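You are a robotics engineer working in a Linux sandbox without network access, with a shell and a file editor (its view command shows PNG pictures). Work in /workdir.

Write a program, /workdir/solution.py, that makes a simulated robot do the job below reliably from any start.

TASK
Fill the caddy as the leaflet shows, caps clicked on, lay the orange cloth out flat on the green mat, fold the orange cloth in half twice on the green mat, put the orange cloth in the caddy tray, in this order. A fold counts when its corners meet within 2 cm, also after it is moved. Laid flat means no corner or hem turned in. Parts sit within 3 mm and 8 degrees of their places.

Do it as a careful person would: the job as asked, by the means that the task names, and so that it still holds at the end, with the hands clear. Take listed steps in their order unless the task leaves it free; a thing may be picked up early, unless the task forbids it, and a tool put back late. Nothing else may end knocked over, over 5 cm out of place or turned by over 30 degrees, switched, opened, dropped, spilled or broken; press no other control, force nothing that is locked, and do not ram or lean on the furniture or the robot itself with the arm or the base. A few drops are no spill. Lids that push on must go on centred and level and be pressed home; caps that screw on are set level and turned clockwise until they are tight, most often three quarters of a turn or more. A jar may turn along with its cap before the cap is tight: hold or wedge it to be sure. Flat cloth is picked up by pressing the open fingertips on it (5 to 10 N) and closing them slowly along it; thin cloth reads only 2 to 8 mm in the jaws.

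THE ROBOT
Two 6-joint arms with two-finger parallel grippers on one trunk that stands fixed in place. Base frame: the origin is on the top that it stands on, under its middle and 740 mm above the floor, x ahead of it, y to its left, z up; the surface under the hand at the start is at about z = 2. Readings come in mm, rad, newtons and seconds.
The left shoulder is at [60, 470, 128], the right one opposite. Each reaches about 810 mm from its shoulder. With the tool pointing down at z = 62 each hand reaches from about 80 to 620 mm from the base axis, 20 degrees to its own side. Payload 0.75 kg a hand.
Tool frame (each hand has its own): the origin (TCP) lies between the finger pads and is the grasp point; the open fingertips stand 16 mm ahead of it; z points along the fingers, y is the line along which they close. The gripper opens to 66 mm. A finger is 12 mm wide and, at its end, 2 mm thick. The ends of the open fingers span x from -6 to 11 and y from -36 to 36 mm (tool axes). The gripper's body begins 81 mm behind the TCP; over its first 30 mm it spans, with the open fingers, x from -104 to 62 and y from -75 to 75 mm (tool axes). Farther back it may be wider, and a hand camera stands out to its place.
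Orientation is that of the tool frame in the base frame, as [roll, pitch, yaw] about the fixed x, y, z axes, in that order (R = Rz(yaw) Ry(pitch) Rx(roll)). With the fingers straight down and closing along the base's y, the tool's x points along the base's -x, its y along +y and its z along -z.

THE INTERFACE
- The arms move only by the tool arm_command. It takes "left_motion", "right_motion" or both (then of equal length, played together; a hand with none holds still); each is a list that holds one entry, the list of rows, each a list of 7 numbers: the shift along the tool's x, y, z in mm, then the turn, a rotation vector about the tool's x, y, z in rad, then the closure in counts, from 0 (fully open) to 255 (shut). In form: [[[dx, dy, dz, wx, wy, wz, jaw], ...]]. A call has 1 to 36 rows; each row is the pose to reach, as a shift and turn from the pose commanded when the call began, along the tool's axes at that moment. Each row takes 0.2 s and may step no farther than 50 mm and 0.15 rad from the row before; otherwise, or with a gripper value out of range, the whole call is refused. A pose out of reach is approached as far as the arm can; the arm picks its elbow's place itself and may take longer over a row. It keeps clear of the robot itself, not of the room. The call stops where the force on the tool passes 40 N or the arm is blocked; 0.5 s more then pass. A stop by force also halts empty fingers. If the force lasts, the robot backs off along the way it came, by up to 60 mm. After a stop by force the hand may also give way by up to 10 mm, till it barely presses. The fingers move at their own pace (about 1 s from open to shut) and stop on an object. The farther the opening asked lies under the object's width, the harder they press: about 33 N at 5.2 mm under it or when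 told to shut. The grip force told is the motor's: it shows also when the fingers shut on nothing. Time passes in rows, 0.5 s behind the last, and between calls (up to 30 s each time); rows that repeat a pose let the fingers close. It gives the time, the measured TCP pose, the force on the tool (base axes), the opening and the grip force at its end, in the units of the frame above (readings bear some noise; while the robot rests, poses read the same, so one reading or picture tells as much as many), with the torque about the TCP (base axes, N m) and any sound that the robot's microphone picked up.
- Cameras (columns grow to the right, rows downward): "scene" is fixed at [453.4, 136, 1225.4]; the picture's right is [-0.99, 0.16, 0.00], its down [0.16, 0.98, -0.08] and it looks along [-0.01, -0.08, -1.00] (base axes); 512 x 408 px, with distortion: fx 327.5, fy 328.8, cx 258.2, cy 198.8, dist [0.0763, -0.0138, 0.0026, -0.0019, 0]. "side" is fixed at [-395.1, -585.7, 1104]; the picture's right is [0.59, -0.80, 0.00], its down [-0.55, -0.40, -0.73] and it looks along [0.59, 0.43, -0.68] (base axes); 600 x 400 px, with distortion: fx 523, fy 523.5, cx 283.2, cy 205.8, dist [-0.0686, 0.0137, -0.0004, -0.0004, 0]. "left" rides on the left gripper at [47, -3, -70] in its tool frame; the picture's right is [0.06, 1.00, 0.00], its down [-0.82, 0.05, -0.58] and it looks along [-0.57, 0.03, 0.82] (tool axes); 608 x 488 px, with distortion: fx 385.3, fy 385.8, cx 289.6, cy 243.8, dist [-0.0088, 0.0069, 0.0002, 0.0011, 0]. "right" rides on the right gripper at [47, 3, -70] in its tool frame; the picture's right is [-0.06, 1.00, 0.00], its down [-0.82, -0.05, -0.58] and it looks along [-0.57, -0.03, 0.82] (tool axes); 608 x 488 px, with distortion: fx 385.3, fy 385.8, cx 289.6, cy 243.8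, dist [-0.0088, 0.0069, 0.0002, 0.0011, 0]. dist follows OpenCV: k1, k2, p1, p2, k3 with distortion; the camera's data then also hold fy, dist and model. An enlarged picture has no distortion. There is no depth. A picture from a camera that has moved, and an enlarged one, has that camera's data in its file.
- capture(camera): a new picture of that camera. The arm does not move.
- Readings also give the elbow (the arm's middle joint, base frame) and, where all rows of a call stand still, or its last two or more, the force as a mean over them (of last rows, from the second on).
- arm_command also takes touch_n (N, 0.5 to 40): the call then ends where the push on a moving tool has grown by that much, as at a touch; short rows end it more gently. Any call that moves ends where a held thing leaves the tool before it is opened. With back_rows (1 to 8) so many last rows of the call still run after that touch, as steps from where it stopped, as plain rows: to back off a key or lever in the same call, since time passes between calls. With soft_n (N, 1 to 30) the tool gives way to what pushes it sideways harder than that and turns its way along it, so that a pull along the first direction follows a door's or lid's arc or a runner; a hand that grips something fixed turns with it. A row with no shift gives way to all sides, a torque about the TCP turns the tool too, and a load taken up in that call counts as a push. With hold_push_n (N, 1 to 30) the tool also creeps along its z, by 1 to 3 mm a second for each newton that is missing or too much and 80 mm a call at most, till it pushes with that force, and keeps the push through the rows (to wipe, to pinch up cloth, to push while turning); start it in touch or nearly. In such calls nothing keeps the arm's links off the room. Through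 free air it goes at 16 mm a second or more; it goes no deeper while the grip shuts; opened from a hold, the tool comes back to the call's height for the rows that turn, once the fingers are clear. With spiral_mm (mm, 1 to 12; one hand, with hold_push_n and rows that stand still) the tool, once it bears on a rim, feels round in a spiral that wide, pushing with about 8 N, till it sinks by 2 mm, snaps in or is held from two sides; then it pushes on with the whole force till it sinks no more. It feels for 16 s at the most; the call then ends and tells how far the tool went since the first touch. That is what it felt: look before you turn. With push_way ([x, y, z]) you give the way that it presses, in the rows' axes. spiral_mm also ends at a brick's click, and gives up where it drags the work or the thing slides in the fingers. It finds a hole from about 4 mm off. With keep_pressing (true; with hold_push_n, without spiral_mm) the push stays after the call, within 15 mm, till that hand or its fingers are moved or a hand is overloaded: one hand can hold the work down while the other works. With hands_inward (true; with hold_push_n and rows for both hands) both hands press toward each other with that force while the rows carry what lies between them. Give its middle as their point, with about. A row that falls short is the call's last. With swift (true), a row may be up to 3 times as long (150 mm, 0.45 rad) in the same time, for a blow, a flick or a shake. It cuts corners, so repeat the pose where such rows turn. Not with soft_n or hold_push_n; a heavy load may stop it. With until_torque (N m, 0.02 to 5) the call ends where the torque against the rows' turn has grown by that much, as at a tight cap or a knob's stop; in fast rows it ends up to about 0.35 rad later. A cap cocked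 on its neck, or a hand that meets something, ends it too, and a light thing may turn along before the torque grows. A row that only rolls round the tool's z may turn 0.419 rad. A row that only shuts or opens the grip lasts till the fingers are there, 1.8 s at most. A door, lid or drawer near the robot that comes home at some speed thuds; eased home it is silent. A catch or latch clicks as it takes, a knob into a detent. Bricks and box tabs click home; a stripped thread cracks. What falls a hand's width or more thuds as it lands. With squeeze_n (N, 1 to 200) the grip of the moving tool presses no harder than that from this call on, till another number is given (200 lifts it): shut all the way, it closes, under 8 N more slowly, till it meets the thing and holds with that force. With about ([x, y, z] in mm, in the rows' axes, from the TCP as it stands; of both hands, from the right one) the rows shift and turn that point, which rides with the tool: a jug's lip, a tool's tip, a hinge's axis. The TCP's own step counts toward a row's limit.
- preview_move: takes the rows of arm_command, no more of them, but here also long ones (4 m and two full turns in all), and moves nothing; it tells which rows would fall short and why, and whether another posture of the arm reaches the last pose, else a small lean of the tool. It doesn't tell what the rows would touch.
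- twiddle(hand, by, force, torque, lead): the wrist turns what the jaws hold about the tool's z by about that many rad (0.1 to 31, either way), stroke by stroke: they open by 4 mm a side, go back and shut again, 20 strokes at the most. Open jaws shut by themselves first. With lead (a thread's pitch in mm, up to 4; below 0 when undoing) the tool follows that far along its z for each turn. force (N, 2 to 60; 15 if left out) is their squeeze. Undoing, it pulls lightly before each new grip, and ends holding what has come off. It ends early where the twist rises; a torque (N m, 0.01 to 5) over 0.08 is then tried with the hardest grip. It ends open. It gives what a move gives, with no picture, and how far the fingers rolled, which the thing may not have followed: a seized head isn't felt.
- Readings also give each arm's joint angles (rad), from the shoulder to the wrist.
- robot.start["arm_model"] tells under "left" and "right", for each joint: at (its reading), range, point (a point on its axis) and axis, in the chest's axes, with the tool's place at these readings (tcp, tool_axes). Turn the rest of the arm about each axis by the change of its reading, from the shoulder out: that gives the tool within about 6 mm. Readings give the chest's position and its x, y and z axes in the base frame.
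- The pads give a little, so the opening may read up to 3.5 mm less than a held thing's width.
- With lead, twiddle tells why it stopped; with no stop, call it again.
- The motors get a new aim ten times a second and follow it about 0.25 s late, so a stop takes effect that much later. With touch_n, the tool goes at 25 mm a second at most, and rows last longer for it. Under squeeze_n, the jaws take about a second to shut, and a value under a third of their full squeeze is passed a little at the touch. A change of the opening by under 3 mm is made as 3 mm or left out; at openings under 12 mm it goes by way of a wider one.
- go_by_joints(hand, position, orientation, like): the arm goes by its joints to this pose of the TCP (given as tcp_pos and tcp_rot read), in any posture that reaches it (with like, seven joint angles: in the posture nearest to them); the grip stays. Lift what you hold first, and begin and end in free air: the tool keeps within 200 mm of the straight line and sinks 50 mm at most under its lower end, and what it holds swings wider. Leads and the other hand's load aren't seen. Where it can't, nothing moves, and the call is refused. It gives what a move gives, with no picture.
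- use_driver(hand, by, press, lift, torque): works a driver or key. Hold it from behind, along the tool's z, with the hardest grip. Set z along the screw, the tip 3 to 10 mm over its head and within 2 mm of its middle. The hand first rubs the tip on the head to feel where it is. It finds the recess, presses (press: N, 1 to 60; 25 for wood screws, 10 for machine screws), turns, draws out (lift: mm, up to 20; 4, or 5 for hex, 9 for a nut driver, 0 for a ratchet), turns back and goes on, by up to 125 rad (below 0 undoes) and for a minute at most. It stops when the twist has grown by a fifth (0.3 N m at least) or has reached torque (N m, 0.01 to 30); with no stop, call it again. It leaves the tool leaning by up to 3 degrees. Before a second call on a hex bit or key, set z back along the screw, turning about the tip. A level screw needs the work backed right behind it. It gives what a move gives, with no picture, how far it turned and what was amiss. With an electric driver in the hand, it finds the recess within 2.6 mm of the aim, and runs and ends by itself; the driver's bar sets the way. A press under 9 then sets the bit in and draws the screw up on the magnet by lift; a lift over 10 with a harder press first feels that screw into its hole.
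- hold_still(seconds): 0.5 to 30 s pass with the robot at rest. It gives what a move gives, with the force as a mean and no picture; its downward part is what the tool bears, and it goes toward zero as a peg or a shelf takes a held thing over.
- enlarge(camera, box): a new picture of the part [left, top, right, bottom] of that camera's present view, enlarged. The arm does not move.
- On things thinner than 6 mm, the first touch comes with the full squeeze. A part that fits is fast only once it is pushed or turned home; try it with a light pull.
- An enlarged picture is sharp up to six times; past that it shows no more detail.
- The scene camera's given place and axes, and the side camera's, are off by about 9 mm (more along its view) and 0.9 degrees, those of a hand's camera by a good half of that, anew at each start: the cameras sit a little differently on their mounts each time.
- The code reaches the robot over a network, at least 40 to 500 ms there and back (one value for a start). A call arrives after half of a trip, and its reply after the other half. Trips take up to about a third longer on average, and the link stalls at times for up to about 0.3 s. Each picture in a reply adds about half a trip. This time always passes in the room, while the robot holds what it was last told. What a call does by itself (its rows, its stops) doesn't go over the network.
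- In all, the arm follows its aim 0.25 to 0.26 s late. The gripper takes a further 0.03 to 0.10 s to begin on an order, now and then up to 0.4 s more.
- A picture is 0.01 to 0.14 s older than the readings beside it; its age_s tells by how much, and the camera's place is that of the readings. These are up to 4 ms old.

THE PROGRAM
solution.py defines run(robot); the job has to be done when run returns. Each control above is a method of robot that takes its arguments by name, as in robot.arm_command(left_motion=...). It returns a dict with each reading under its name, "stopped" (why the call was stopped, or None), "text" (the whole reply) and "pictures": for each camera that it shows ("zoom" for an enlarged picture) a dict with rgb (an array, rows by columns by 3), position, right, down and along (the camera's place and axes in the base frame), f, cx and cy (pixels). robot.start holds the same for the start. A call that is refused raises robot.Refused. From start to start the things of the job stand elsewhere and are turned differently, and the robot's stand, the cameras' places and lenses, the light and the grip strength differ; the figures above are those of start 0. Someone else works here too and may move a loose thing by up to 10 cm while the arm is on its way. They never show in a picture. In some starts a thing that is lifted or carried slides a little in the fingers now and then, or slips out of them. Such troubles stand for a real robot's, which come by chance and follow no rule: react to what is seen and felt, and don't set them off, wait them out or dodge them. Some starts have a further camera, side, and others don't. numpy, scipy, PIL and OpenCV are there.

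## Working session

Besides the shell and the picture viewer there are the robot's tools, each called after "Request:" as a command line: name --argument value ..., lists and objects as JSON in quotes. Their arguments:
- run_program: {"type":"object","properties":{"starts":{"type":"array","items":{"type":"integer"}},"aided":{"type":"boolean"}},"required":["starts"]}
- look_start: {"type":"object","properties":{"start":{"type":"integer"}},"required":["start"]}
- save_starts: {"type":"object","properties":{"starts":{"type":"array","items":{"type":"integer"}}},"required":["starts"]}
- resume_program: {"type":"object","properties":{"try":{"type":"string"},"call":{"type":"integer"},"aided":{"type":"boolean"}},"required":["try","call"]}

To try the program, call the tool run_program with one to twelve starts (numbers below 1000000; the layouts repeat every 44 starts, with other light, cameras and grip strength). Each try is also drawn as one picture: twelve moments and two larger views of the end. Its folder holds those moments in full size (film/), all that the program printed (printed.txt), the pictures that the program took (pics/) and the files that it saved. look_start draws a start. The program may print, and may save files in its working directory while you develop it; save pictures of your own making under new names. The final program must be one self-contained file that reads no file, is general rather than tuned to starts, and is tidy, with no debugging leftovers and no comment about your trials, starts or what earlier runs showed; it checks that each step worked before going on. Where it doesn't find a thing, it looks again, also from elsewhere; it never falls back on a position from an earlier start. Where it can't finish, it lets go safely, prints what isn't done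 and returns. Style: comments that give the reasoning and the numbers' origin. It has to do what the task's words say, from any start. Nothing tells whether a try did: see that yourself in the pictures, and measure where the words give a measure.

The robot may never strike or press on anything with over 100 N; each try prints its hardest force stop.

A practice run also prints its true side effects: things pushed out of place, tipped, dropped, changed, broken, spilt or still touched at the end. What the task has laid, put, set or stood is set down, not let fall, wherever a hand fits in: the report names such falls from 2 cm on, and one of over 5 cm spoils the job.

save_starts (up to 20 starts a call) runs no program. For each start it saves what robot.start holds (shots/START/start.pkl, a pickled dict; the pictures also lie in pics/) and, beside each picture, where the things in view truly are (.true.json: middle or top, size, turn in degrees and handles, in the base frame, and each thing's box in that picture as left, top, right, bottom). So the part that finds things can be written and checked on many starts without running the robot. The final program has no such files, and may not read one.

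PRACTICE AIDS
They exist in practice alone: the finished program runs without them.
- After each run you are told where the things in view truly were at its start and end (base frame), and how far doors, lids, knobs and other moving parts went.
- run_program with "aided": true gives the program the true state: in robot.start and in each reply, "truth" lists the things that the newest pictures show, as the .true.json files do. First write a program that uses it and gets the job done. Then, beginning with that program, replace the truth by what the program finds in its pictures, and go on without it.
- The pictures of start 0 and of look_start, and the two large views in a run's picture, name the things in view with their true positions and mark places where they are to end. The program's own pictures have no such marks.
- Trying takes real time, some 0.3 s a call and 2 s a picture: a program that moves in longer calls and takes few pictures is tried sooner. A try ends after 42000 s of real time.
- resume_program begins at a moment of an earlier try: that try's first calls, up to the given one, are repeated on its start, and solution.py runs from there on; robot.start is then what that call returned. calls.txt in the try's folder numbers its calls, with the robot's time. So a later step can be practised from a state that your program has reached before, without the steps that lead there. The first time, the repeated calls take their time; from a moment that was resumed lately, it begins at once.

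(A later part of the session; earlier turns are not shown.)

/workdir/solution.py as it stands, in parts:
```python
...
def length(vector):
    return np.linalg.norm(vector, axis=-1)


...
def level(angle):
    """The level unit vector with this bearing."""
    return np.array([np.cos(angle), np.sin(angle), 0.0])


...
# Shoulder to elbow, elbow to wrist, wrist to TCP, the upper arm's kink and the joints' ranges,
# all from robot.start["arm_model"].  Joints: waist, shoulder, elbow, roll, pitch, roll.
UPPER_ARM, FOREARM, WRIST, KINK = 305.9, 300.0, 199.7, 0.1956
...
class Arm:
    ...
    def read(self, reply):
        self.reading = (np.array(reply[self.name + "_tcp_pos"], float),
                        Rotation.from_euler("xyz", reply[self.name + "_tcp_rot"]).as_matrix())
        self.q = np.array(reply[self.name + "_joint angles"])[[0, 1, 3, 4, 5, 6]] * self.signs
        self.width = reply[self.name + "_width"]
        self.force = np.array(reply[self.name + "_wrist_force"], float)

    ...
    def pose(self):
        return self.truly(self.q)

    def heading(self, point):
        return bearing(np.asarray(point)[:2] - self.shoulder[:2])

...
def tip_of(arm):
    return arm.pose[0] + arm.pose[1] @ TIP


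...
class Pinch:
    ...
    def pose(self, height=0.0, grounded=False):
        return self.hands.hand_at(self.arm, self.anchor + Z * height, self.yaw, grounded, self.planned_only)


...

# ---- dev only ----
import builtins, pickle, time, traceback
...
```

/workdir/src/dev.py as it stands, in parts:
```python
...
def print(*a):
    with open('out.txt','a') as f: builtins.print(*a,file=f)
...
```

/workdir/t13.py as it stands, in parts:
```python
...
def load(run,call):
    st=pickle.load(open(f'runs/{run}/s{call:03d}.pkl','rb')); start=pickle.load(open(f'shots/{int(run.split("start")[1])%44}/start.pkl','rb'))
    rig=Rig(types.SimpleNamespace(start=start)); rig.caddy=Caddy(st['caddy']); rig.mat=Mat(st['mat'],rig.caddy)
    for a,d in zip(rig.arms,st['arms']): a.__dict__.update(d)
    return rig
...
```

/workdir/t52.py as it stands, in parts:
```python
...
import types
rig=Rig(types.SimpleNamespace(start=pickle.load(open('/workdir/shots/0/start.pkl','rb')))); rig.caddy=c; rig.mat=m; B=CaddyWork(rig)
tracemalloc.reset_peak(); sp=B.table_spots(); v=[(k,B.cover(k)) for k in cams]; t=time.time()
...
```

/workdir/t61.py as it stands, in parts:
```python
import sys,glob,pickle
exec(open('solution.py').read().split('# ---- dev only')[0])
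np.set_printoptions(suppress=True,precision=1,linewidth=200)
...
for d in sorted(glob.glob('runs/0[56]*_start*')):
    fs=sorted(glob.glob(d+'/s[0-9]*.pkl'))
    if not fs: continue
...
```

```bash
cd /workdir; for s in 67 70 74 75; do grep -B3 -A0 'setback a move' runs/061_start$s/out.txt | cut -c1-260; echo; done | head -60
```

```text
K #600 t=864 w=4625 |flat | [65.5, 65.5] |[[486, -192, 3], [210, -195, 5], [208, 74, 3], [475, 79, 15]] 0.97 15.0
K #613 t=886 w=4695 |pinch | [1.9, 7.0] |[[487, -178, 3], [210, -180, 6], [205, 61, 3], [476, 58, 14]] 0.88 23.0
     #617 TEXT stopped in row 17 (right hand): the held thing left the tool; the commanded pose is now the measured one
K #617 t=893 w=4776 |setback a move was stopped: stopped in row 17 (right hand): the held thing left the tool; the commanded pose is now the measured one | [1.9, 0.0] |[[427, -271, 5], [190, -307, 63], [185, -311, 60], [430, -230, 3]] 0.23 167.0
--
K #674 t=985 w=5494 |shut | [0.0, 2.2] |[[238, -229, 3], [258, -143, 5], [258, -135, 3], [208, -232, 3]] 0.23 46.0
K #683 t=995 w=5571 |shut | [1.5, 2.2] |[[238, -229, 3], [268, -147, 10], [233, -147, 19], [208, -232, 3]] 0.23 46.0
     #684 TEXT stopped in row 11 (left hand): the held thing left the tool; the commanded pose is now the measured one
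K #684 t=998 w=5600 |setback a move was stopped: stopped in row 11 (left hand): the held thing left the tool; the commanded pose is now the measured one | [0.0, 2.2] |[[231, -237, 175], [261, -268, 128], [262, -264, 128], [180, -275, 148]] 0.13 240.0

K #48 t=79 w=359 |far 8.0/280T c3:7/0.00| [66.1, 1.2] |[[217, -272, 5], [241, -387, 2], [273, -202, 10], [191, -140, 1]] 0.38 44.0
K #54 t=88 w=447 |shut | [2.3, 1.2] |[[217, -272, 4], [241, -388, 1], [268, -201, 9], [188, -171, 1]] 0.35 43.0
     #61 TEXT stopped in row 1 (right hand): the held thing left the tool; the commanded pose is now the measured one
K #61 t=98 w=586 |setback a move was stopped: stopped in row 1 (right hand): the held thing left the tool; the commanded pose is now the measured one | [2.3, 0.0] |[[157, 75, 75], [123, -48, 1], [154, 50, 112], [162, 57, 280]] 0.21 312.0

K #336 t=494 w=2935 |far 0.6/314T c0:4/0.98| [66.0, 1.7] |[[215, -100, 3], [211, -278, 3], [199, -402, 1], [226, -204, 6]] 0.4 34.0
K #342 t=502 w=2997 |shut | [8.3, 1.7] |[[205, -135, 2], [211, -278, 4], [198, -402, 1], [226, -204, 4]] 0.37 34.0
     #343 TEXT stopped in row 6 (left hand): the held thing left the tool; the commanded pose is now the measured one
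K #343 t=505 w=3015 |setback a move was stopped: stopped in row 6 (left hand): the held thing left the tool; the commanded pose is now the measured one | [0.0, 1.7] |[[213, -106, 3], [209, -288, 1], [205, -400, 65], [226, -207, 4]] 0.36 124.0
--
K #482 t=731 w=4669 |apex 1.5 c1:12/0.51| [1.4, 65.9] |[[437, 41, 29], [241, -116, 13], [387, -296, 8], [267, -87, 18]] 0.47 29.0
K #491 t=741 w=4769 |shut | [1.4, 7.8] |[[437, 43, 19], [241, -118, 3], [388, -296, 6], [285, -109, 6]] 0.45 21.0
     #492 TEXT stopped in row 4 (right hand): the held thing left the tool; the commanded pose is now the measured one
K #492 t=742 w=4790 |setback a move was stopped: stopped in row 4 (right hand): the held thing left the tool; the commanded pose is now the measured one | [1.4, 0.0] |[[442, 34, 83], [248, -104, 7], [389, -291, 4], [286, -83, 15]] 0.45 83.0

K #121 t=206 w=1564 |far 7.3/215T c2:35/0.00| [65.7, 2.5] |[[182, -129, 13], [251, -281, 40], [205, -106, 13], [235, -112, 3]] 0.25 59.0
K #129 t=216 w=1666 |shut | [8.5, 2.5] |[[183, -130, 11], [250, -282, 40], [208, -109, 3], [238, -114, 5]] 0.24 50.0
     #135 TEXT stopped in row 1 (left hand): the held thing left the tool; the commanded pose is now the measured one
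K #135 t=226 w=1754 |setback a move was stopped: stopped in row 1 (left hand): the held thing left the tool; the commanded pose is now the measured one | [0.0, 2.5] |[[175, -157, 132], [175, -198, 321], [185, -138, 101], [119, -152, 2]] 0.14 327.0
```

```bash
cd /workdir; cat > f6.py <<'E'
import sys,glob,re,numpy as np,collections
R=[]
for r in sys.argv[1:]:
  for f in sorted(glob.glob(f'runs/{r}_start*/out.txt')):
    cur=[None,None]
    for l in open(f):
        m=re.match(r'K #(\d+) .*?\|(.*?)\| (\[.*?\]) \|',l)
        if not m: continue
        tag=m[2].split()[0]; w=eval(m[3])
        for k in (0,1):
            if cur[k] is None:
                if tag in('shut','pinch') and .7<w[k]<15: cur[k]=dict(f=f[5:-8],n=m[1],tag=tag,w=[w[k]],k=k)
            elif w[k]<.7: R.append((cur[k],'SLIP',m[1],m[2][:22])); cur[k]=None
            elif w[k]>15: R.append((cur[k],'ok',m[1],'')); cur[k]=None
            else: cur[k]['w'].append(w[k])
for lo,hi in((.7,1.25),(1.25,1.55),(1.55,1.95),(1.95,3),(3,5),(5,15)):
    S=[x for x in R if lo<x[0]['w'][0]<=hi]; print(lo,hi,len(S),sum(x[1]=='SLIP' for x in S))
for c,res,n,t in R:
    if res=='SLIP' or c['w'][0]>4: print(c['f'],c['n'],c['tag'],'LR'[c['k']],c['w'][:5],res,n,t)
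E
python3 f6.py 050 051 053 054 055 056 057 061 | head -70
```

```text
0.7 1.25 6 2
1.25 1.55 30 2
1.55 1.95 320 7
1.95 3 169 3
3 5 51 1
5 15 108 14
050_start10 44 shut R [5.5] SLIP 45 setback a move was sto
050_start10 59 shut R [6.2, 2.3] ok 75 
050_start10 155 shut R [5.9, 2.0, 2.0] ok 164 
050_start10 184 shut R [5.1, 1.6, 1.6] ok 192 
050_start10 545 shut R [5.5, 2.0, 2.0] ok 552 
050_start14 151 shut R [1.8] SLIP 157 taut 312 from 232 aske
050_start14 151 shut L [5.1, 1.8, 1.8] ok 161 
050_start14 181 shut R [5.1, 1.8, 1.8] ok 193 
050_start14 261 shut R [6.6, 1.5, 1.5] ok 268 
050_start14 335 shut L [1.8] SLIP 336 setback a move was sto
050_start14 389 shut L [6.6] SLIP 390 setback a move was sto
050_start14 441 shut L [4.5, 1.8, 1.8] ok 447 
050_start14 544 shut L [1.2] SLIP 549 taut 306 from 247 aske
050_start14 572 shut R [8.7] ok 578 
050_start19 65 shut R [6.5] SLIP 66 setback a move was sto
050_start19 337 shut L [6.1] SLIP 338 setback a move was sto
050_start19 479 shut R [1.6] SLIP 485 setback a move was sto
050_start19 460 shut L [7.2, 7.0, 7.0, 2.9] ok 501 
050_start19 509 shut R [6.0] ok 514 
050_start19 543 shut R [6.1] ok 549 
050_start2 48 shut R [7.0] ok 55 
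050_start2 123 shut R [6.2, 1.4] ok 135 
050_start2 324 shut R [5.9, 2.2, 2.2] ok 331 
050_start2 452 shut R [7.9, 2.0, 2.0] ok 460 
050_start2 511 shut L [7.0, 2.0, 2.0] ok 519 
050_start2 538 shut L [8.2, 8.2, 1.7, 1.7] ok 553 
050_start2 570 shut R [6.2] ok 575 
050_start38 46 shut R [4.5] ok 53 
050_start38 69 shut R [5.5, 1.9] ok 79 
050_start38 117 shut R [8.4, 8.5, 8.5, 8.5] ok 132 
050_start38 141 shut R [7.9, 2.2, 2.1] ok 151 
050_start38 185 shut L [5.2, 1.6, 1.6, 1.6] ok 200 
050_start38 445 shut L [6.8, 1.9, 1.9] ok 453 
050_start4 44 shut R [7.4] SLIP 45 setback a move was sto
050_start4 63 shut R [5.9] ok 69 
050_start4 114 shut L [1.7, 1.7] SLIP 119 setback a move was sto
050_start4 114 shut R [6.7, 2.1, 2.1] ok 131 
050_start7 46 shut R [5.6] ok 53 
050_start9 64 shut R [4.3] ok 71 
050_start9 136 shut L [6.5, 1.7, 1.7] ok 145 
051_start10 44 shut R [8.2, 2.7, 2.7] ok 65 
051_start10 124 shut L [8.2, 9.0, 8.6, 8.2, 8.2] ok 147 
051_start14 55 shut L [4.2, 2.1, 2.1, 2.1, 2.1] ok 88 
051_start2 65 shut R [7.2, 2.3, 2.3] ok 90 
051_start22 44 shut R [5.8, 1.3, 1.3, 1.3, 1.3] ok 68 
051_start38 113 shut R [5.7, 1.6, 1.6] ok 128 
051_start38 134 shut R [5.2, 1.1, 1.1] ok 150 
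051_start38 157 shut R [6.0, 2.2, 2.2, 2.2, 2.2] ok 181 
051_start38 224 shut R [5.0, 1.9, 1.9, 1.9, 1.9] ok 248 
051_start9 44 shut R [6.0, 1.9, 1.9, 1.9, 1.9] ok 69 
053_start10 44 shut R [6.6, 2.0] ok 51 
053_start14 100 shut L [8.1, 1.5, 1.5, 1.5, 1.5] ok 128 
053_start14 219 shut R [7.5, 1.8] ok 256 
053_start2 44 shut R [5.6, 3.2] ok 51 
053_start22 84 shut R [5.1, 2.2] ok 91 
053_start22 130 shut R [5.1, 2.6] ok 137 
053_start22 179 shut R [5.0, 3.2] ok 186 
053_start22 239 shut R [6.1, 2.2, 2.2, 2.2, 2.2] ok 260 
053_start26 46 shut R [5.5, 2.3, 2.3, 2.3, 2.3] ok 66 
053_start38 44 shut R [4.6, 1.6, 1.6, 1.6, 1.6] ok 63 
053_start38 154 pinch L [6.9] SLIP 158 setback a move was sto
054_start1 45 shut R [4.8, 1.8, 1.8, 1.8, 1.8] ok 69 
054_start10 47 shut R [6.6] SLIP 48 setback a move was sto
054_start10 157 shut R [4.3, 2.0, 2.0] ok 163 
```

```bash
cd /workdir; python3 f6.py 036 047 050 051 053 054 055 056 057 061 | grep pinch | head; grep -h '|pinch |' runs/05[0-9]_*/out.txt runs/061*/out.txt | cut -d'|' -f3 | tr -d '\n' | head -c 900; echo; for k in 061_start46 061_start66 061_start82 061_start70 054_start10; do echo $k; grep -A5 '|flat' runs/$k/out.txt | head -6 | cut -c1-170; done
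```

```text
036_start22 326 pinch L [6.6, 1.8, 1.8] ok 336 
053_start38 154 pinch L [6.9] SLIP 158 setback a move was sto
054_start10 201 pinch L [5.1, 2.0, 2.0, 2.0, 2.0] ok 230 
061_start46 178 pinch L [5.3, 1.7, 1.7, 1.7, 1.7] ok 199 
061_start66 158 pinch L [1.7] SLIP 162 hang 
061_start67 613 pinch R [7.0] SLIP 617 setback a move was sto
 [1.9, 1.6]  [1.7, 1.9]  [1.8, 1.8]  [0.0, 2.4]  [3.0, 2.4]  [1.9, 1.9]  [1.8, 1.8]  [1.9, 1.9]  [1.9, 1.9]  [2.2, 1.8]  [6.9, 1.3]  [1.8, 2.3]  [5.1, 2.0]  [1.8, 1.2]  [1.8, 1.9]  [1.9, 1.6]  [1.7, 1.8]  [1.8, 1.6]  [1.8, 1.8]  [1.8, 1.8]  [1.9, 1.6]  [1.8, 1.8]  [2.9, 3.1]  [1.7, 1.8]  [0.0, 3.1]  [5.3, 2.7]  [4.0, 1.9]  [1.8, 1.8]  [1.7, 2.0]  [2.0, 1.7]  [1.9, 7.0]  [1.7, 2.0]  [2.0, 65.8]  [1.8, 1.9]  [1.7, 65.9]  [2.0, 2.0]  [1.8, 1.8]  [3.7, 2.5]  [3.9, 66.0]  [2.5, 2.1]  [2.0, 1.3]  [1.8, 1.8] 
061_start46
K #157 t=258 w=1531 |flat | [65.8, 65.5] |[[208, -189, 7], [483, -192, 6], [480, 79, 3], [208, 79, 4]] 0.97 8.0
K #170 t=299 w=1719 |pinch | [0.0, 3.1] |[[215, -185, 6], [489, -160, 5], [487, 59, 3], [212, 67, 4]] 0.87 18.0
K #178 t=315 w=1892 |pinch | [5.3, 2.7] |[[217, -184, 6], [491, -156, 5], [484, 60, 3], [210, 52, 3]] 0.84 17.0
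K #182 t=324 w=1982 |hang | [1.7, 1.2] |[[220, -282, 46], [487, -267, 49], [479, -268, 22], [211, -270, 43]] 0.13 168.0
K #183 t=328 w=2027 |laid | [1.7, 1.2] |[[219, -157, 7], [491, -135, 7], [482, -168, 7], [208, -151, 4]] 0.48 28.0
  #189 sight right n=146 share=1.00 tip moved [ 0.3 -0.2  0.1] rot 0.05
061_start66
K #144 t=217 w=1341 |flat | [65.5, 65.8] |[[223, -190, 3], [496, -189, 3], [498, 83, 3], [225, 86, 3]] 0.99 9.0
K #158 t=253 w=1492 |pinch | [1.7, 2.0] |[[234, -195, 3], [501, -174, 3], [501, 68, 3], [228, 73, 3]] 0.92 16.0
K #162 t=261 w=1538 |hang | [0.0, 1.7] |[[305, -171, 3], [498, -315, 44], [497, -313, 43], [466, -62, 3]] 0.36 167.0
K #163 t=265 w=1566 |laid | [0.0, 1.7] |[[313, -180, 3], [536, -141, 16], [514, -147, 24], [465, -59, 3]] 0.29 51.0
  #169 sight right n=140 share=1.00 tip moved [ 0.  -0.1 -0.1] rot 0.06
K #169 t=275 w=1599 |box [245. 140.] fill 0.684 hidden 0 | [0.0, 65.8] |[[313, -180, 3], [537, -143, 16], [514, -149, 22], [465, -59, 3]] 0.31 45.0
061_start82
K #270 t=395 w=2419 |flat | [66.0, 66.0] |[[216, 54, 4], [217, -220, 11], [490, -222, 3], [488, 53, 3]] 0.98 11.0
K #283 t=418 w=2503 |pinch | [2.0, 1.3] |[[212, 41, 4], [217, -205, 10], [492, -205, 3], [490, 44, 3]] 0.9 15.0
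K #287 t=425 w=2554 |hang | [2.0, 1.3] |[[220, -275, 35], [222, -294, 51], [485, -271, 34], [479, -230, 38]] 0.15 168.0
K #288 t=428 w=2581 |laid | [2.0, 1.3] |[[221, -202, 3], [224, -198, 14], [495, -198, 3], [480, -171, 3]] 0.49 33.0
  #294 sight right n=140 share=1.00 tip moved [ 0.3  0.  -0.1] rot 0.06
K #294 t=438 w=2645 |box [288. 145.] fill 0.950 hidden 35 | [2.0, 65.7] |[[221, -201, 3], [223, -197, 14], [495, -197, 3], [480, -171, 3]] 0.49 22.0
061_start70
K #299 t=457 w=2400 |flat | [65.8, 65.5] |[[238, -198, 8], [505, -180, 12], [498, 84, 8], [224, 72, 6]] 0.98 12.0
K #312 t=481 w=2473 |pinch | [1.7, 2.0] |[[238, -188, 8], [507, -163, 12], [502, 68, 8], [226, 53, 7]] 0.89 18.0
K #316 t=488 w=2528 |hang | [2.0, 1.7] |[[223, -290, 46], [490, -279, 50], [487, -252, 34], [225, -270, 39]] 0.15 170.0
K #317 t=492 w=2563 |laid | [1.7, 1.7] |[[225, -159, 13], [491, -144, 15], [501, -153, 3], [224, -160, 3]] 0.48 29.0
  #323 sight right n=139 share=0.99 tip moved [0.4 0.1 0.1] rot 0.03
K #323 t=502 w=2632 |box [279. 145.] fill 0.960 hidden 27 | [1.7, 65.8] |[[225, -157, 13], [491, -144, 15], [500, -153, 3], [224, -158, 3]] 0.49 23.0
054_start10
K #188 t=283 w=1151 |flat | [65.5, 65.9] |[[219, -194, 4], [492, -194, 7], [489, 82, 6], [217, 79, 4]] 0.97 11.0
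K #201 t=311 w=1225 |pinch | [5.1, 2.0] |[[220, -184, 4], [493, -177, 6], [488, 68, 6], [218, 61, 4]] 0.88 16.0
K #205 t=319 w=1259 |hang | [2.0, 2.0] |[[209, -280, 43], [477, -291, 42], [475, -272, 33], [216, -251, 49]] 0.15 171.0
K #206 t=323 w=1277 |laid | [2.0, 2.0] |[[208, -151, 3], [479, -159, 9], [476, -157, 3], [202, -132, 3]] 0.46 28.0
  #212 sight right n=136 share=1.00 tip moved [0.1 0.2 0.1] rot 0.03
K #212 t=333 w=1317 |box [287. 145.] fill 0.936 hidden 30 | [2.0, 65.9] |[[208, -149, 3], [478, -159, 8], [476, -157, 3], [202, -130, 3]] 0.48 23.0
```

```bash
cd /workdir; cat > f7.py <<'E'
import sys,glob,re,pickle,numpy as np
from scipy.spatial.transform import Rotation as Ro
np.set_printoptions(suppress=True,precision=1,linewidth=200)
def f(v): return ''.join('%5.1f'%x for x in v)
for r in sys.argv[1:]:
  for fn in sorted(glob.glob(f'runs/{r}_start*/out.txt')):
    try: log=pickle.load(open(fn[:-7]+'log.pkl','rb'))
    except Exception: continue
    F=None
    for l in open(fn):
        m=re.match(r'K #(\d+) .*?\|(.*?)\| (\[.*?\]) \|(\[\[.*\]\])',l)
        if not m: continue
        tag=m[2].split()[0]; C=np.array(eval(m[4]),float)
        if tag=='flat': order=[np.argmax(C@w) for w in([1,1,0],[1,-1,0],[-1,-1,0],[-1,1,0])]; F=C[order]; out=None
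        if tag=='pinch' and F is not None and out is None:
            n=int(m[1]); a,b,c=log[n-3],log[n-2],log[n-1]; out=fn[5:-8].replace('_start',':').ljust(7)
            if 'left_tcp_pos' not in a: a=b
            for h,(i,j) in (('left',(3,2)),('right',(0,1))):
                P=[np.array(x[h+'_tcp_pos'])+Ro.from_euler('xyz',x[h+'_tcp_rot']).as_matrix()@[3,0,16] for x in(a,b,c)]
                G=(C[order]-F)[:,1]
                out+=' %s w%.1f press%s shut%s Fz%5.1f%5.1f gath%4.0f%4.0f |'%(h[0],c[h+'_width'],f(P[1]-P[0]),f(P[2]-P[1]),b[h+'_wrist_force'][2],c[h+'_wrist_force'][2],-G[i],G[j])
        if tag in('box','setback') and F is not None and out:
            K=C[order]; print(out,'near',(K[2]-K[3])[:2].astype(int),'far',(K[1]-K[0])[:2].astype(int)); F=None
E
python3 f7.py 050 051 053 054 055 061 | cut -c1-220 | head -40
```

```text
050:22  l w1.9 press -0.2 -0.0 -2.6 shut  0.6 -1.5  0.0 Fz 12.8 10.0 gath  15  -2 | r w1.6 press  0.1  0.8 -7.3 shut  1.3  1.7 -0.1 Fz  6.8  7.7 gath   9  17 | near [   6 -263] far [   2 -239]
050:4   l w1.7 press  0.3 -0.8 -2.3 shut  0.7  0.3  0.1 Fz 12.9 10.3 gath  15  15 | r w1.9 press  0.8  0.7 -2.3 shut  2.3  1.6  0.1 Fz  8.1  9.4 gath  12  14 | near [-1  3] far [-13   0]
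050:7   l w1.8 press  0.4 -1.3 -7.0 shut -0.1 -1.2  0.0 Fz  8.5  8.2 gath  17   9 | r w1.8 press  0.9  0.6 -5.0 shut  1.6  0.7 -0.1 Fz  7.0  9.8 gath  12  17 | near [-2 -2] far [-2  2]
051:14  l w0.0 press  0.1 -0.4 -2.6 shut  0.4 -0.5  0.0 Fz 11.7  8.9 gath  14  -3 | r w2.4 press  0.8  0.4 -4.2 shut  1.6  1.2  0.2 Fz 10.5  7.9 gath  12  18 | near [-5 -2] far [-4 -4]
051:19  l w1.9 press -0.0 -0.3 -0.5 shut  0.3 -0.3  0.0 Fz 11.1  9.1 gath  15  16 | r w1.9 press  0.7  0.8 -4.5 shut  1.6 -0.6  0.0 Fz  8.6 10.4 gath  14  13 | near [ 1 -3] far [0 1]
051:22  l w1.8 press  0.0 -0.4 -3.0 shut  1.3 -0.5  0.0 Fz 11.3  8.9 gath  17  15 | r w1.8 press  0.4  0.6 -2.9 shut  1.2  0.4  0.2 Fz 11.9  9.6 gath  13  15 | near [3 2] far [-2 -2]
051:9   l w1.9 press  0.2 -1.2 -2.8 shut  1.1 -1.1 -0.1 Fz 10.5  9.8 gath  19  12 | r w1.9 press  0.3  0.3 -1.2 shut  3.2 -1.1  0.1 Fz 10.9  8.9 gath  15  12 | near [ 0 -4] far [-1 -1]
053:19  l w1.9 press -0.1 -0.4 -3.6 shut  0.8  0.0 -0.1 Fz 11.8  9.3 gath  16  16 | r w1.9 press  0.5  0.5 -5.7 shut  2.4  0.5 -0.1 Fz  6.4  8.2 gath  13  17 | near [1 4] far [  2 -10]
053:22  l w2.2 press  0.1 -0.3 -3.1 shut -0.2 -0.8 -0.3 Fz 11.9  9.3 gath  17  15 | r w1.8 press  0.9  0.9 -4.1 shut  2.3 -0.4 -0.0 Fz  8.9  8.4 gath  13  14 | near [2 1] far [-4 -2]
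053:38  l w6.9 press  0.3 -1.1 -3.0 shut  1.1 -0.4  0.3 Fz 11.2  8.6 gath  31  20 | r w1.3 press  0.3  0.3 -3.0 shut  1.9  0.2  0.2 Fz 12.6  6.5 gath  12  13 | near [  3 -17] far [  9 -33]
054:1   l w1.8 press  0.1 -0.7 -1.9 shut  1.3 -0.8 -0.1 Fz 11.5  7.1 gath  18  14 | r w2.3 press  0.5  0.3 -5.3 shut  3.2 -0.6  0.0 Fz 11.1  8.6 gath  14  14 | near [3 0] far [-1  1]
054:10  l w5.1 press  0.1 -0.5 -3.7 shut  0.2 -2.2  0.2 Fz 12.0 10.8 gath  18  10 | r w2.0 press  1.0  1.0 -2.6 shut  2.2 -0.1  0.1 Fz  8.1  8.4 gath  14  17 | near [  6 -19] far [ 2 -2]
054:14  l w1.8 press  0.1 -0.7 -3.6 shut  0.9 -1.2  0.1 Fz 12.0  9.4 gath  19  14 | r w1.2 press  0.3  0.6 -3.0 shut  2.9 -2.1 -0.1 Fz 12.0  8.8 gath  13  11 | near [0 3] far [-5 -2]
054:22  l w1.8 press -0.1 -0.6 -4.4 shut  0.6 -2.7  0.0 Fz  8.2  9.8 gath  20  12 | r w1.9 press  1.0  1.1 -4.1 shut  3.7 -3.7 -0.3 Fz  9.0 10.2 gath  19  14 | near [1 0] far [ 1 -4]
054:3   l w1.9 press -0.1  0.1 -4.9 shut  0.1 -0.5  0.1 Fz 12.0 10.0 gath  16  10 | r w1.6 press -0.3 -0.0 -1.9 shut  1.8  0.3 -0.2 Fz 12.3  9.4 gath  13  14 | near [3 2] far [-4  2]
054:33  l w1.7 press -0.3  0.0 -3.8 shut  0.6 -2.0  0.4 Fz 12.2  7.8 gath  17  14 | r w1.8 press  0.9  1.2 -0.5 shut  0.8  0.2 -0.1 Fz 11.3  8.2 gath  12  16 | near [4 2] far [-3  0]
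054:38  l w1.8 press  0.1 -0.8 -5.2 shut  0.6 -0.6  0.1 Fz  7.8 10.4 gath  15  14 | r w1.6 press  0.1  0.5 -3.8 shut  1.7  0.8 -0.2 Fz 12.3  8.4 gath  14  15 | near [6 1] far [-1  2]
055:1   l w1.8 press  0.2 -0.2 -2.4 shut -0.4 -0.8 -0.0 Fz 11.9 10.1 gath  17  10 | r w1.8 press  0.1  0.2 -0.5 shut  1.3 -0.1  0.0 Fz 11.8 10.4 gath  15  16 | near [-1  0] far [-9 -6]
055:23  l w1.8 press  0.1 -0.7 -1.3 shut  0.4 -1.6 -0.1 Fz 12.8 10.3 gath  15  12 | r w1.8 press  0.4  0.6 -4.9 shut  1.3  1.9  0.0 Fz  7.1  8.4 gath  12  20 | near [3 0] far [ 1 -6]
055:3   l w1.9 press  0.0 -0.7 -4.4 shut  0.4 -0.9  0.1 Fz 10.8  9.8 gath  14  13 | r w1.6 press  1.2  1.3 -1.6 shut  1.6  0.0  0.0 Fz 11.9  9.6 gath  13  17 | near [5 1] far [2 5]
055:33  l w1.8 press  0.2 -1.1 -4.9 shut  0.2 -2.3  0.1 Fz  8.7  9.9 gath  20  12 | r w1.8 press  1.2  1.2 -1.0 shut  1.3 -0.2  0.0 Fz  9.3 10.8 gath  13  16 | near [-3 -4] far [-3  3]
055:9   l w2.9 press  0.0 -0.3 -3.7 shut -0.1 -1.7 -0.2 Fz  9.1  8.9 gath  18  13 | r w3.1 press  0.5  0.5 -0.5 shut  2.9 -1.2  0.0 Fz 11.6 10.1 gath  16  12 | near [-1  1] far [-4 -1]
061:46  l w0.0 press  0.2 -0.3 -4.0 shut  0.7 -1.2 -0.2 Fz 12.0  9.3 gath  12   4 | r w3.1 press  0.7  0.8 -2.8 shut  2.3 -1.7  0.3 Fz 11.6  9.1 gath  20  32 | near [11 -6] far [10 32]
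061:46  l w4.0 press -0.1 -0.5 -3.1 shut  0.4 -1.6  0.2 Fz 13.3  8.6 gath  18  11 | r w1.9 press  0.5  0.5 -6.4 shut  1.1  3.6  0.1 Fz  7.0 10.2 gath  12  18 | near [ 3 -3] far [ 1 -1]
061:54  l w1.8 press -0.1 -1.3 -2.2 shut  0.6 -1.3  0.1 Fz 10.7  7.2 gath  18  14 | r w1.8 press  0.4  0.5 -0.2 shut  0.8  1.9 -0.1 Fz 10.0  8.1 gath  12  15 | near [-4  1] far [-7 -7]
061:66  l w1.7 press -0.3  0.3 -6.7 shut  2.9  0.4 -0.2 Fz  9.2  9.0 gath  13  -5 | r w2.0 press  1.1  1.2 -1.2 shut  2.3 -0.8  0.0 Fz 10.1  9.0 gath  15  15 | near [-152 -121] far [23  6]
061:66  l w2.0 press  0.0  0.1 -6.0 shut  2.0  0.1 -0.4 Fz  8.8  9.0 gath  12  14 | r w1.7 press  0.3  0.8 -3.4 shut  0.6  0.1  0.1 Fz 12.5  9.8 gath  12  16 | near [ 8 -1] far [ 8 -1]
061:67  l w1.9 press -0.0 -0.3 -2.6 shut  0.1 -0.3 -0.0 Fz 12.3 11.1 gath  13  15 | r w7.0 press -0.1  0.1 -0.2 shut  1.3  1.8  0.1 Fz  7.8  7.8 gath  21  14 | near [5 4] far [ -3 -41]
061:70  l w1.7 press  0.1 -0.3 -4.1 shut  0.9 -2.7 -0.2 Fz 10.2  7.8 gath  19  10 | r w2.0 press  0.6  0.9 -3.6 shut  1.9  0.0  0.2 Fz  6.7  9.1 gath  16  17 | near [1 1] far [-9  9]
061:74  l w1.8 press  0.0 -0.8 -2.7 shut  0.3 -1.3 -0.2 Fz 12.8  8.9 gath  18  14 | r w1.9 press  0.4  0.2 -2.4 shut  2.1 -1.8 -0.3 Fz 12.3 10.3 gath  16  14 | near [5 1] far [ 3 -3]
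061:75  l w2.0 press -0.2 -0.3 -4.5 shut  0.8 -0.8  0.1 Fz 12.4  9.9 gath  16  13 | r w2.0 press  0.3  0.5 -0.3 shut  0.9  1.0 -0.2 Fz  9.6 10.6 gath  12  16 | near [3 2] far [0 1]
061:76  l w1.8 press  0.2 -0.6 -3.5 shut  0.5 -0.9  0.0 Fz  9.3  8.1 gath  12  14 | r w1.8 press  1.0  1.2 -0.4 shut  2.2 -0.9 -0.1 Fz 11.9  9.5 gath  15  17 | near [2 3] far [-7 -1]
061:81  l w3.7 press  0.1 -0.3 -0.2 shut  0.4 -0.4 -0.2 Fz  9.8  8.7 gath  14  14 | r w2.5 press  0.6  0.3 -4.8 shut  1.8  1.2 -0.2 Fz  9.8  9.1 gath  13  17 | near [0 0] far [-4 -2]
061:81  l w2.5 press  0.1 -0.7 -4.7 shut  0.1 -1.3 -0.1 Fz 11.2  9.7 gath  18  12 | r w2.1 press  0.3  0.3 -2.5 shut  1.6 -0.3  0.2 Fz 12.6  9.1 gath  14  15 | near [ 2 -1] far [-1 -1]
061:82  l w2.0 press  0.3 -0.4 -2.7 shut -0.1 -1.1  0.0 Fz 13.3 10.3 gath  13  15 | r w1.3 press  0.3  0.6 -2.3 shut  0.6  2.8  0.1 Fz 12.2  7.9 gath   9  17 | near [2 4] far [ 15 -26]
061:84  l w1.8 press  0.0 -0.3 -3.1 shut  0.5 -2.3  0.3 Fz 11.3  8.5 gath  16  12 | r w1.8 press  0.6  0.6 -3.3 shut  2.8  0.9 -0.1 Fz 12.3 10.4 gath  14  14 | near [5 3] far [ 2 -3]
```

```bash
cd /workdir; cat > f8.py <<'E'
import sys,glob,re,pickle,os
exec(open('solution.py').read().split('# ---- dev only')[0])
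np.set_printoptions(suppress=True,precision=1,linewidth=200)
start=pickle.load(open('shots/0/start.pkl','rb')); R=[]
for r in sys.argv[1:]:
  for fn in sorted(glob.glob(f'runs/{r}_start*/out.txt')):
    try: log=pickle.load(open(fn[:-7]+'log.pkl','rb'))
    except Exception: continue
    ss=sorted(glob.glob(fn[:-7]+'s[0-9]*.pkl'))
    if not ss: continue
    st=pickle.load(open(ss[-1],'rb')); arms=[Arm(n,start) for n in('left','right')]
    for a,d in zip(arms,st['arms']): a.errors=d['errors']; a.shoulder=d['shoulder']
    F=None
    for l in open(fn):
        m=re.match(r'K #(\d+) .*?\|(.*?)\| (\[.*?\]) \|(\[\[.*\]\])',l)
        if not m: continue
        tag=m[2].split()[0]; C=np.array(eval(m[4]),float); n=int(m[1])
        if tag=='flat': order=[np.argmax(C@w) for w in([1,1,0],[1,-1,0],[-1,-1,0],[-1,1,0])]; F=C[order]
        if tag in('pinch','shut'):
            for k,a in enumerate(arms):
                if a.name+'_motion' not in log[n-1]['kw']: continue
                T=[]
                for x in log[n-3:n]:
                    if 'left_tcp_pos' not in x: x=log[n-2]
                    a.read(x); y=a.pose[1][:,1]; out=level(a.heading(a.pose[0])); T.append(1000*y[2]*np.sign(y@out))
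                G=(C[order]-F)[:,1] if F is not None else np.zeros(4); i,j=((3,2),(0,1))[k]
                R.append((fn[5:-8].replace('_start',':'),n,tag,a.name[0],a.width,np.array(T),abs(y@out),(-G[i],G[j]),length(a.pose[0][:2]-a.shoulder[:2]),tip_of(a)[2]))
            F=None
pickle.dump(R,open('f8.pkl','wb'))
for h in 'lr':
    for x in sorted([x for x in R if x[2]=='pinch' and x[3]==h and x[7]!=(0,0)],key=lambda x:x[5][1]): print(x[0],x[3],x[4],x[5].round(),np.array(x[7]),'z%.1f'%x[9])
E
python3 f8.py 050 051 053 054 055 061 | cut -c1-220 | head -74
```

```text
061:81 l 3.7 [-4. -3.  1.] [14. 14.] z3.2
054:22 l 1.8 [-4. -3. 14.] [20. 12.] z3.7
051:19 l 1.9 [-5. -3.  3.] [15. 16.] z4.5
053:22 l 2.2 [-6. -2.  1.] [17. 15.] z2.9
054:14 l 1.8 [-1. -1.  7.] [19. 14.] z4.2
061:74 l 1.8 [-4. -1.  8.] [18. 14.] z3.6
061:54 l 1.8 [-2. -1. 10.] [18. 14.] z3.4
055:3 l 1.9 [-3. -0.  7.] [14. 13.] z4.2
061:70 l 1.7 [ 4. -0. 13.] [19. 10.] z2.4
054:1 l 1.8 [-4. -0.  8.] [18. 14.] z4.0
061:46 l 4.0 [-5.  0. 10.] [18. 11.] z3.1
061:76 l 1.8 [-5.  1.  7.] [12. 14.] z3.2
055:23 l 1.8 [-3.  1.  8.] [15. 12.] z4.3
054:3 l 1.9 [1. 1. 5.] [16. 10.] z4.1
054:10 l 5.1 [-3.  1. 17.] [18. 10.] z3.8
061:75 l 2.0 [1. 1. 5.] [16. 13.] z3.0
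061:84 l 1.8 [ 2.  2. 12.] [16. 12.] z3.4
053:38 l 6.9 [-0.  2.  5.] [31. 20.] z3.3
050:22 l 1.9 [-2.  2. 10.] [15. -2.] z3.7
051:9 l 1.9 [-1.  2. 12.] [19. 12.] z3.9
061:81 l 2.5 [ 2.  2. 11.] [18. 12.] z3.4
061:67 l 1.9 [-2.  2.  3.] [13. 15.] z4.8
061:82 l 2.0 [-1.  2.  5.] [13. 15.] z3.0
055:9 l 2.9 [-0.  3. 12.] [18. 13.] z4.2
054:33 l 1.7 [ 3.  3. 10.] [17. 14.] z3.2
050:4 l 1.7 [-1.  4.  7.] [15. 15.] z3.5
055:33 l 1.8 [-1.  4. 15.] [20. 12.] z4.2
061:46 l 0.0 [ 2.  5. 11.] [12.  4.] z3.5
053:19 l 1.9 [0. 5. 3.] [16. 16.] z4.2
054:38 l 1.8 [2. 5. 9.] [15. 14.] z3.9
051:14 l 0.0 [0. 5. 8.] [14. -3.] z3.7
055:1 l 1.8 [ 2.  5. 13.] [17. 10.] z4.3
050:7 l 1.8 [ 5.  7. 12.] [17.  9.] z3.3
061:66 l 2.0 [ 6.  7. 10.] [12. 14.] z2.7
061:66 l 1.7 [ 5.  8. 12.] [13. -5.] z3.3
051:22 l 1.8 [ 3. 10. 14.] [17. 15.] z3.4
061:54 r 1.8 [-6. -5.  2.] [12. 15.] z4.1
061:75 r 2.0 [-7. -5.  2.] [12. 16.] z4.8
061:67 r 7.0 [-1. -3.  4.] [21. 14.] z3.6
061:82 r 1.3 [-6. -3.  7.] [ 9. 17.] z3.0
061:66 r 2.0 [-4. -2.  0.] [15. 15.] z3.6
055:9 r 3.1 [-4. -1.  1.] [16. 12.] z3.9
055:33 r 1.8 [-4. -1.  1.] [13. 16.] z2.8
051:22 r 1.8 [-3. -0.  6.] [13. 15.] z4.1
051:14 r 2.4 [-3. -0.  3.] [12. 18.] z4.8
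055:1 r 1.8 [-1.  0.  3.] [15. 16.] z3.3
054:3 r 1.6 [-0.  0.  5.] [13. 14.] z3.7
061:76 r 1.8 [-5.  0.  6.] [15. 17.] z4.1
053:19 r 1.9 [-0.  1.  9.] [13. 17.] z4.8
055:3 r 1.6 [-5.  1.  4.] [13. 17.] z3.7
054:33 r 1.8 [-4.  1.  4.] [12. 16.] z4.9
061:81 r 2.5 [-0.  1.  6.] [13. 17.] z4.0
061:81 r 2.1 [-1.  1.  3.] [14. 15.] z4.0
051:9 r 1.9 [-2.  1.  6.] [15. 12.] z3.0
061:66 r 1.7 [-2.  2.  3.] [12. 16.] z4.1
054:38 r 1.6 [-0.  2.  7.] [14. 15.] z3.7
050:7 r 1.8 [2. 2. 7.] [12. 17.] z3.4
061:46 r 3.1 [-1.  2.  1.] [20. 32.] z2.2
054:1 r 2.3 [-0.  3. 11.] [14. 14.] z4.2
053:38 r 1.3 [1. 3. 6.] [12. 13.] z4.6
061:70 r 2.0 [-2.  3.  3.] [16. 17.] z4.6
054:22 r 1.9 [-0.  3.  3.] [19. 14.] z3.9
053:22 r 1.8 [1. 3. 4.] [13. 14.] z3.6
054:14 r 1.2 [2. 4. 6.] [13. 11.] z3.2
061:46 r 1.9 [ 2.  4. 17.] [12. 18.] z3.4
051:19 r 1.9 [2. 4. 5.] [14. 13.] z3.9
054:10 r 2.0 [-1.  4.  9.] [14. 17.] z4.4
050:22 r 1.6 [ 3.  4. 10.] [ 9. 17.] z3.8
061:74 r 1.9 [2. 7. 5.] [16. 14.] z3.7
055:23 r 1.8 [ 5.  7. 10.] [12. 20.] z3.1
050:4 r 1.9 [ 7.  9. 15.] [12. 14.] z4.6
061:84 r 1.8 [ 4. 10. 17.] [14. 14.] z4.5
```

```bash
cd /workdir; cat > f9.py <<'E'
import pickle,numpy as np
R=[x for x in pickle.load(open('f8.pkl','rb')) if x[2]=='shut']
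t=np.array([x[5][1:].mean() for x in R]); w=np.array([x[4] for x in R]); rad=np.array([x[6] for x in R]); z=np.array([x[9] for x in R]); t0=np.array([x[5][0] for x in R])
print(len(R), 'mean tilt',t[rad>.6].mean(),t[rad<.6].mean(),t0.mean())
for lo,hi in((-99,-10),(-10,-5),(-5,0),(0,5),(5,10),(10,15),(15,99)):
    s=(t>lo)&(t<=hi); print(lo,hi,s.sum(),'miss %.2f'%(w[s]<.7).mean(),'wide %.2f'%(w[s]>4.5).mean(), '| flat only',(s&(z<5.5)).sum(),'%.2f'%(w[s&(z<5.5)]<.7).mean())
E
python3 f9.py
```

```text
654 mean tilt 3.3226279094701026 0.9512983045991149 0.1532740036459542
-99 -10 3 miss 0.33 wide 0.67 | flat only 2 0.50
-10 -5 40 miss 0.28 wide 0.20 | flat only 32 0.34
-5 0 222 miss 0.13 wide 0.13 | flat only 195 0.14
0 5 193 miss 0.18 wide 0.13 | flat only 160 0.16
5 10 117 miss 0.12 wide 0.17 | flat only 104 0.11
10 15 72 miss 0.15 wide 0.29 | flat only 61 0.16
15 99 7 miss 0.00 wide 0.29 | flat only 6 0.00
```

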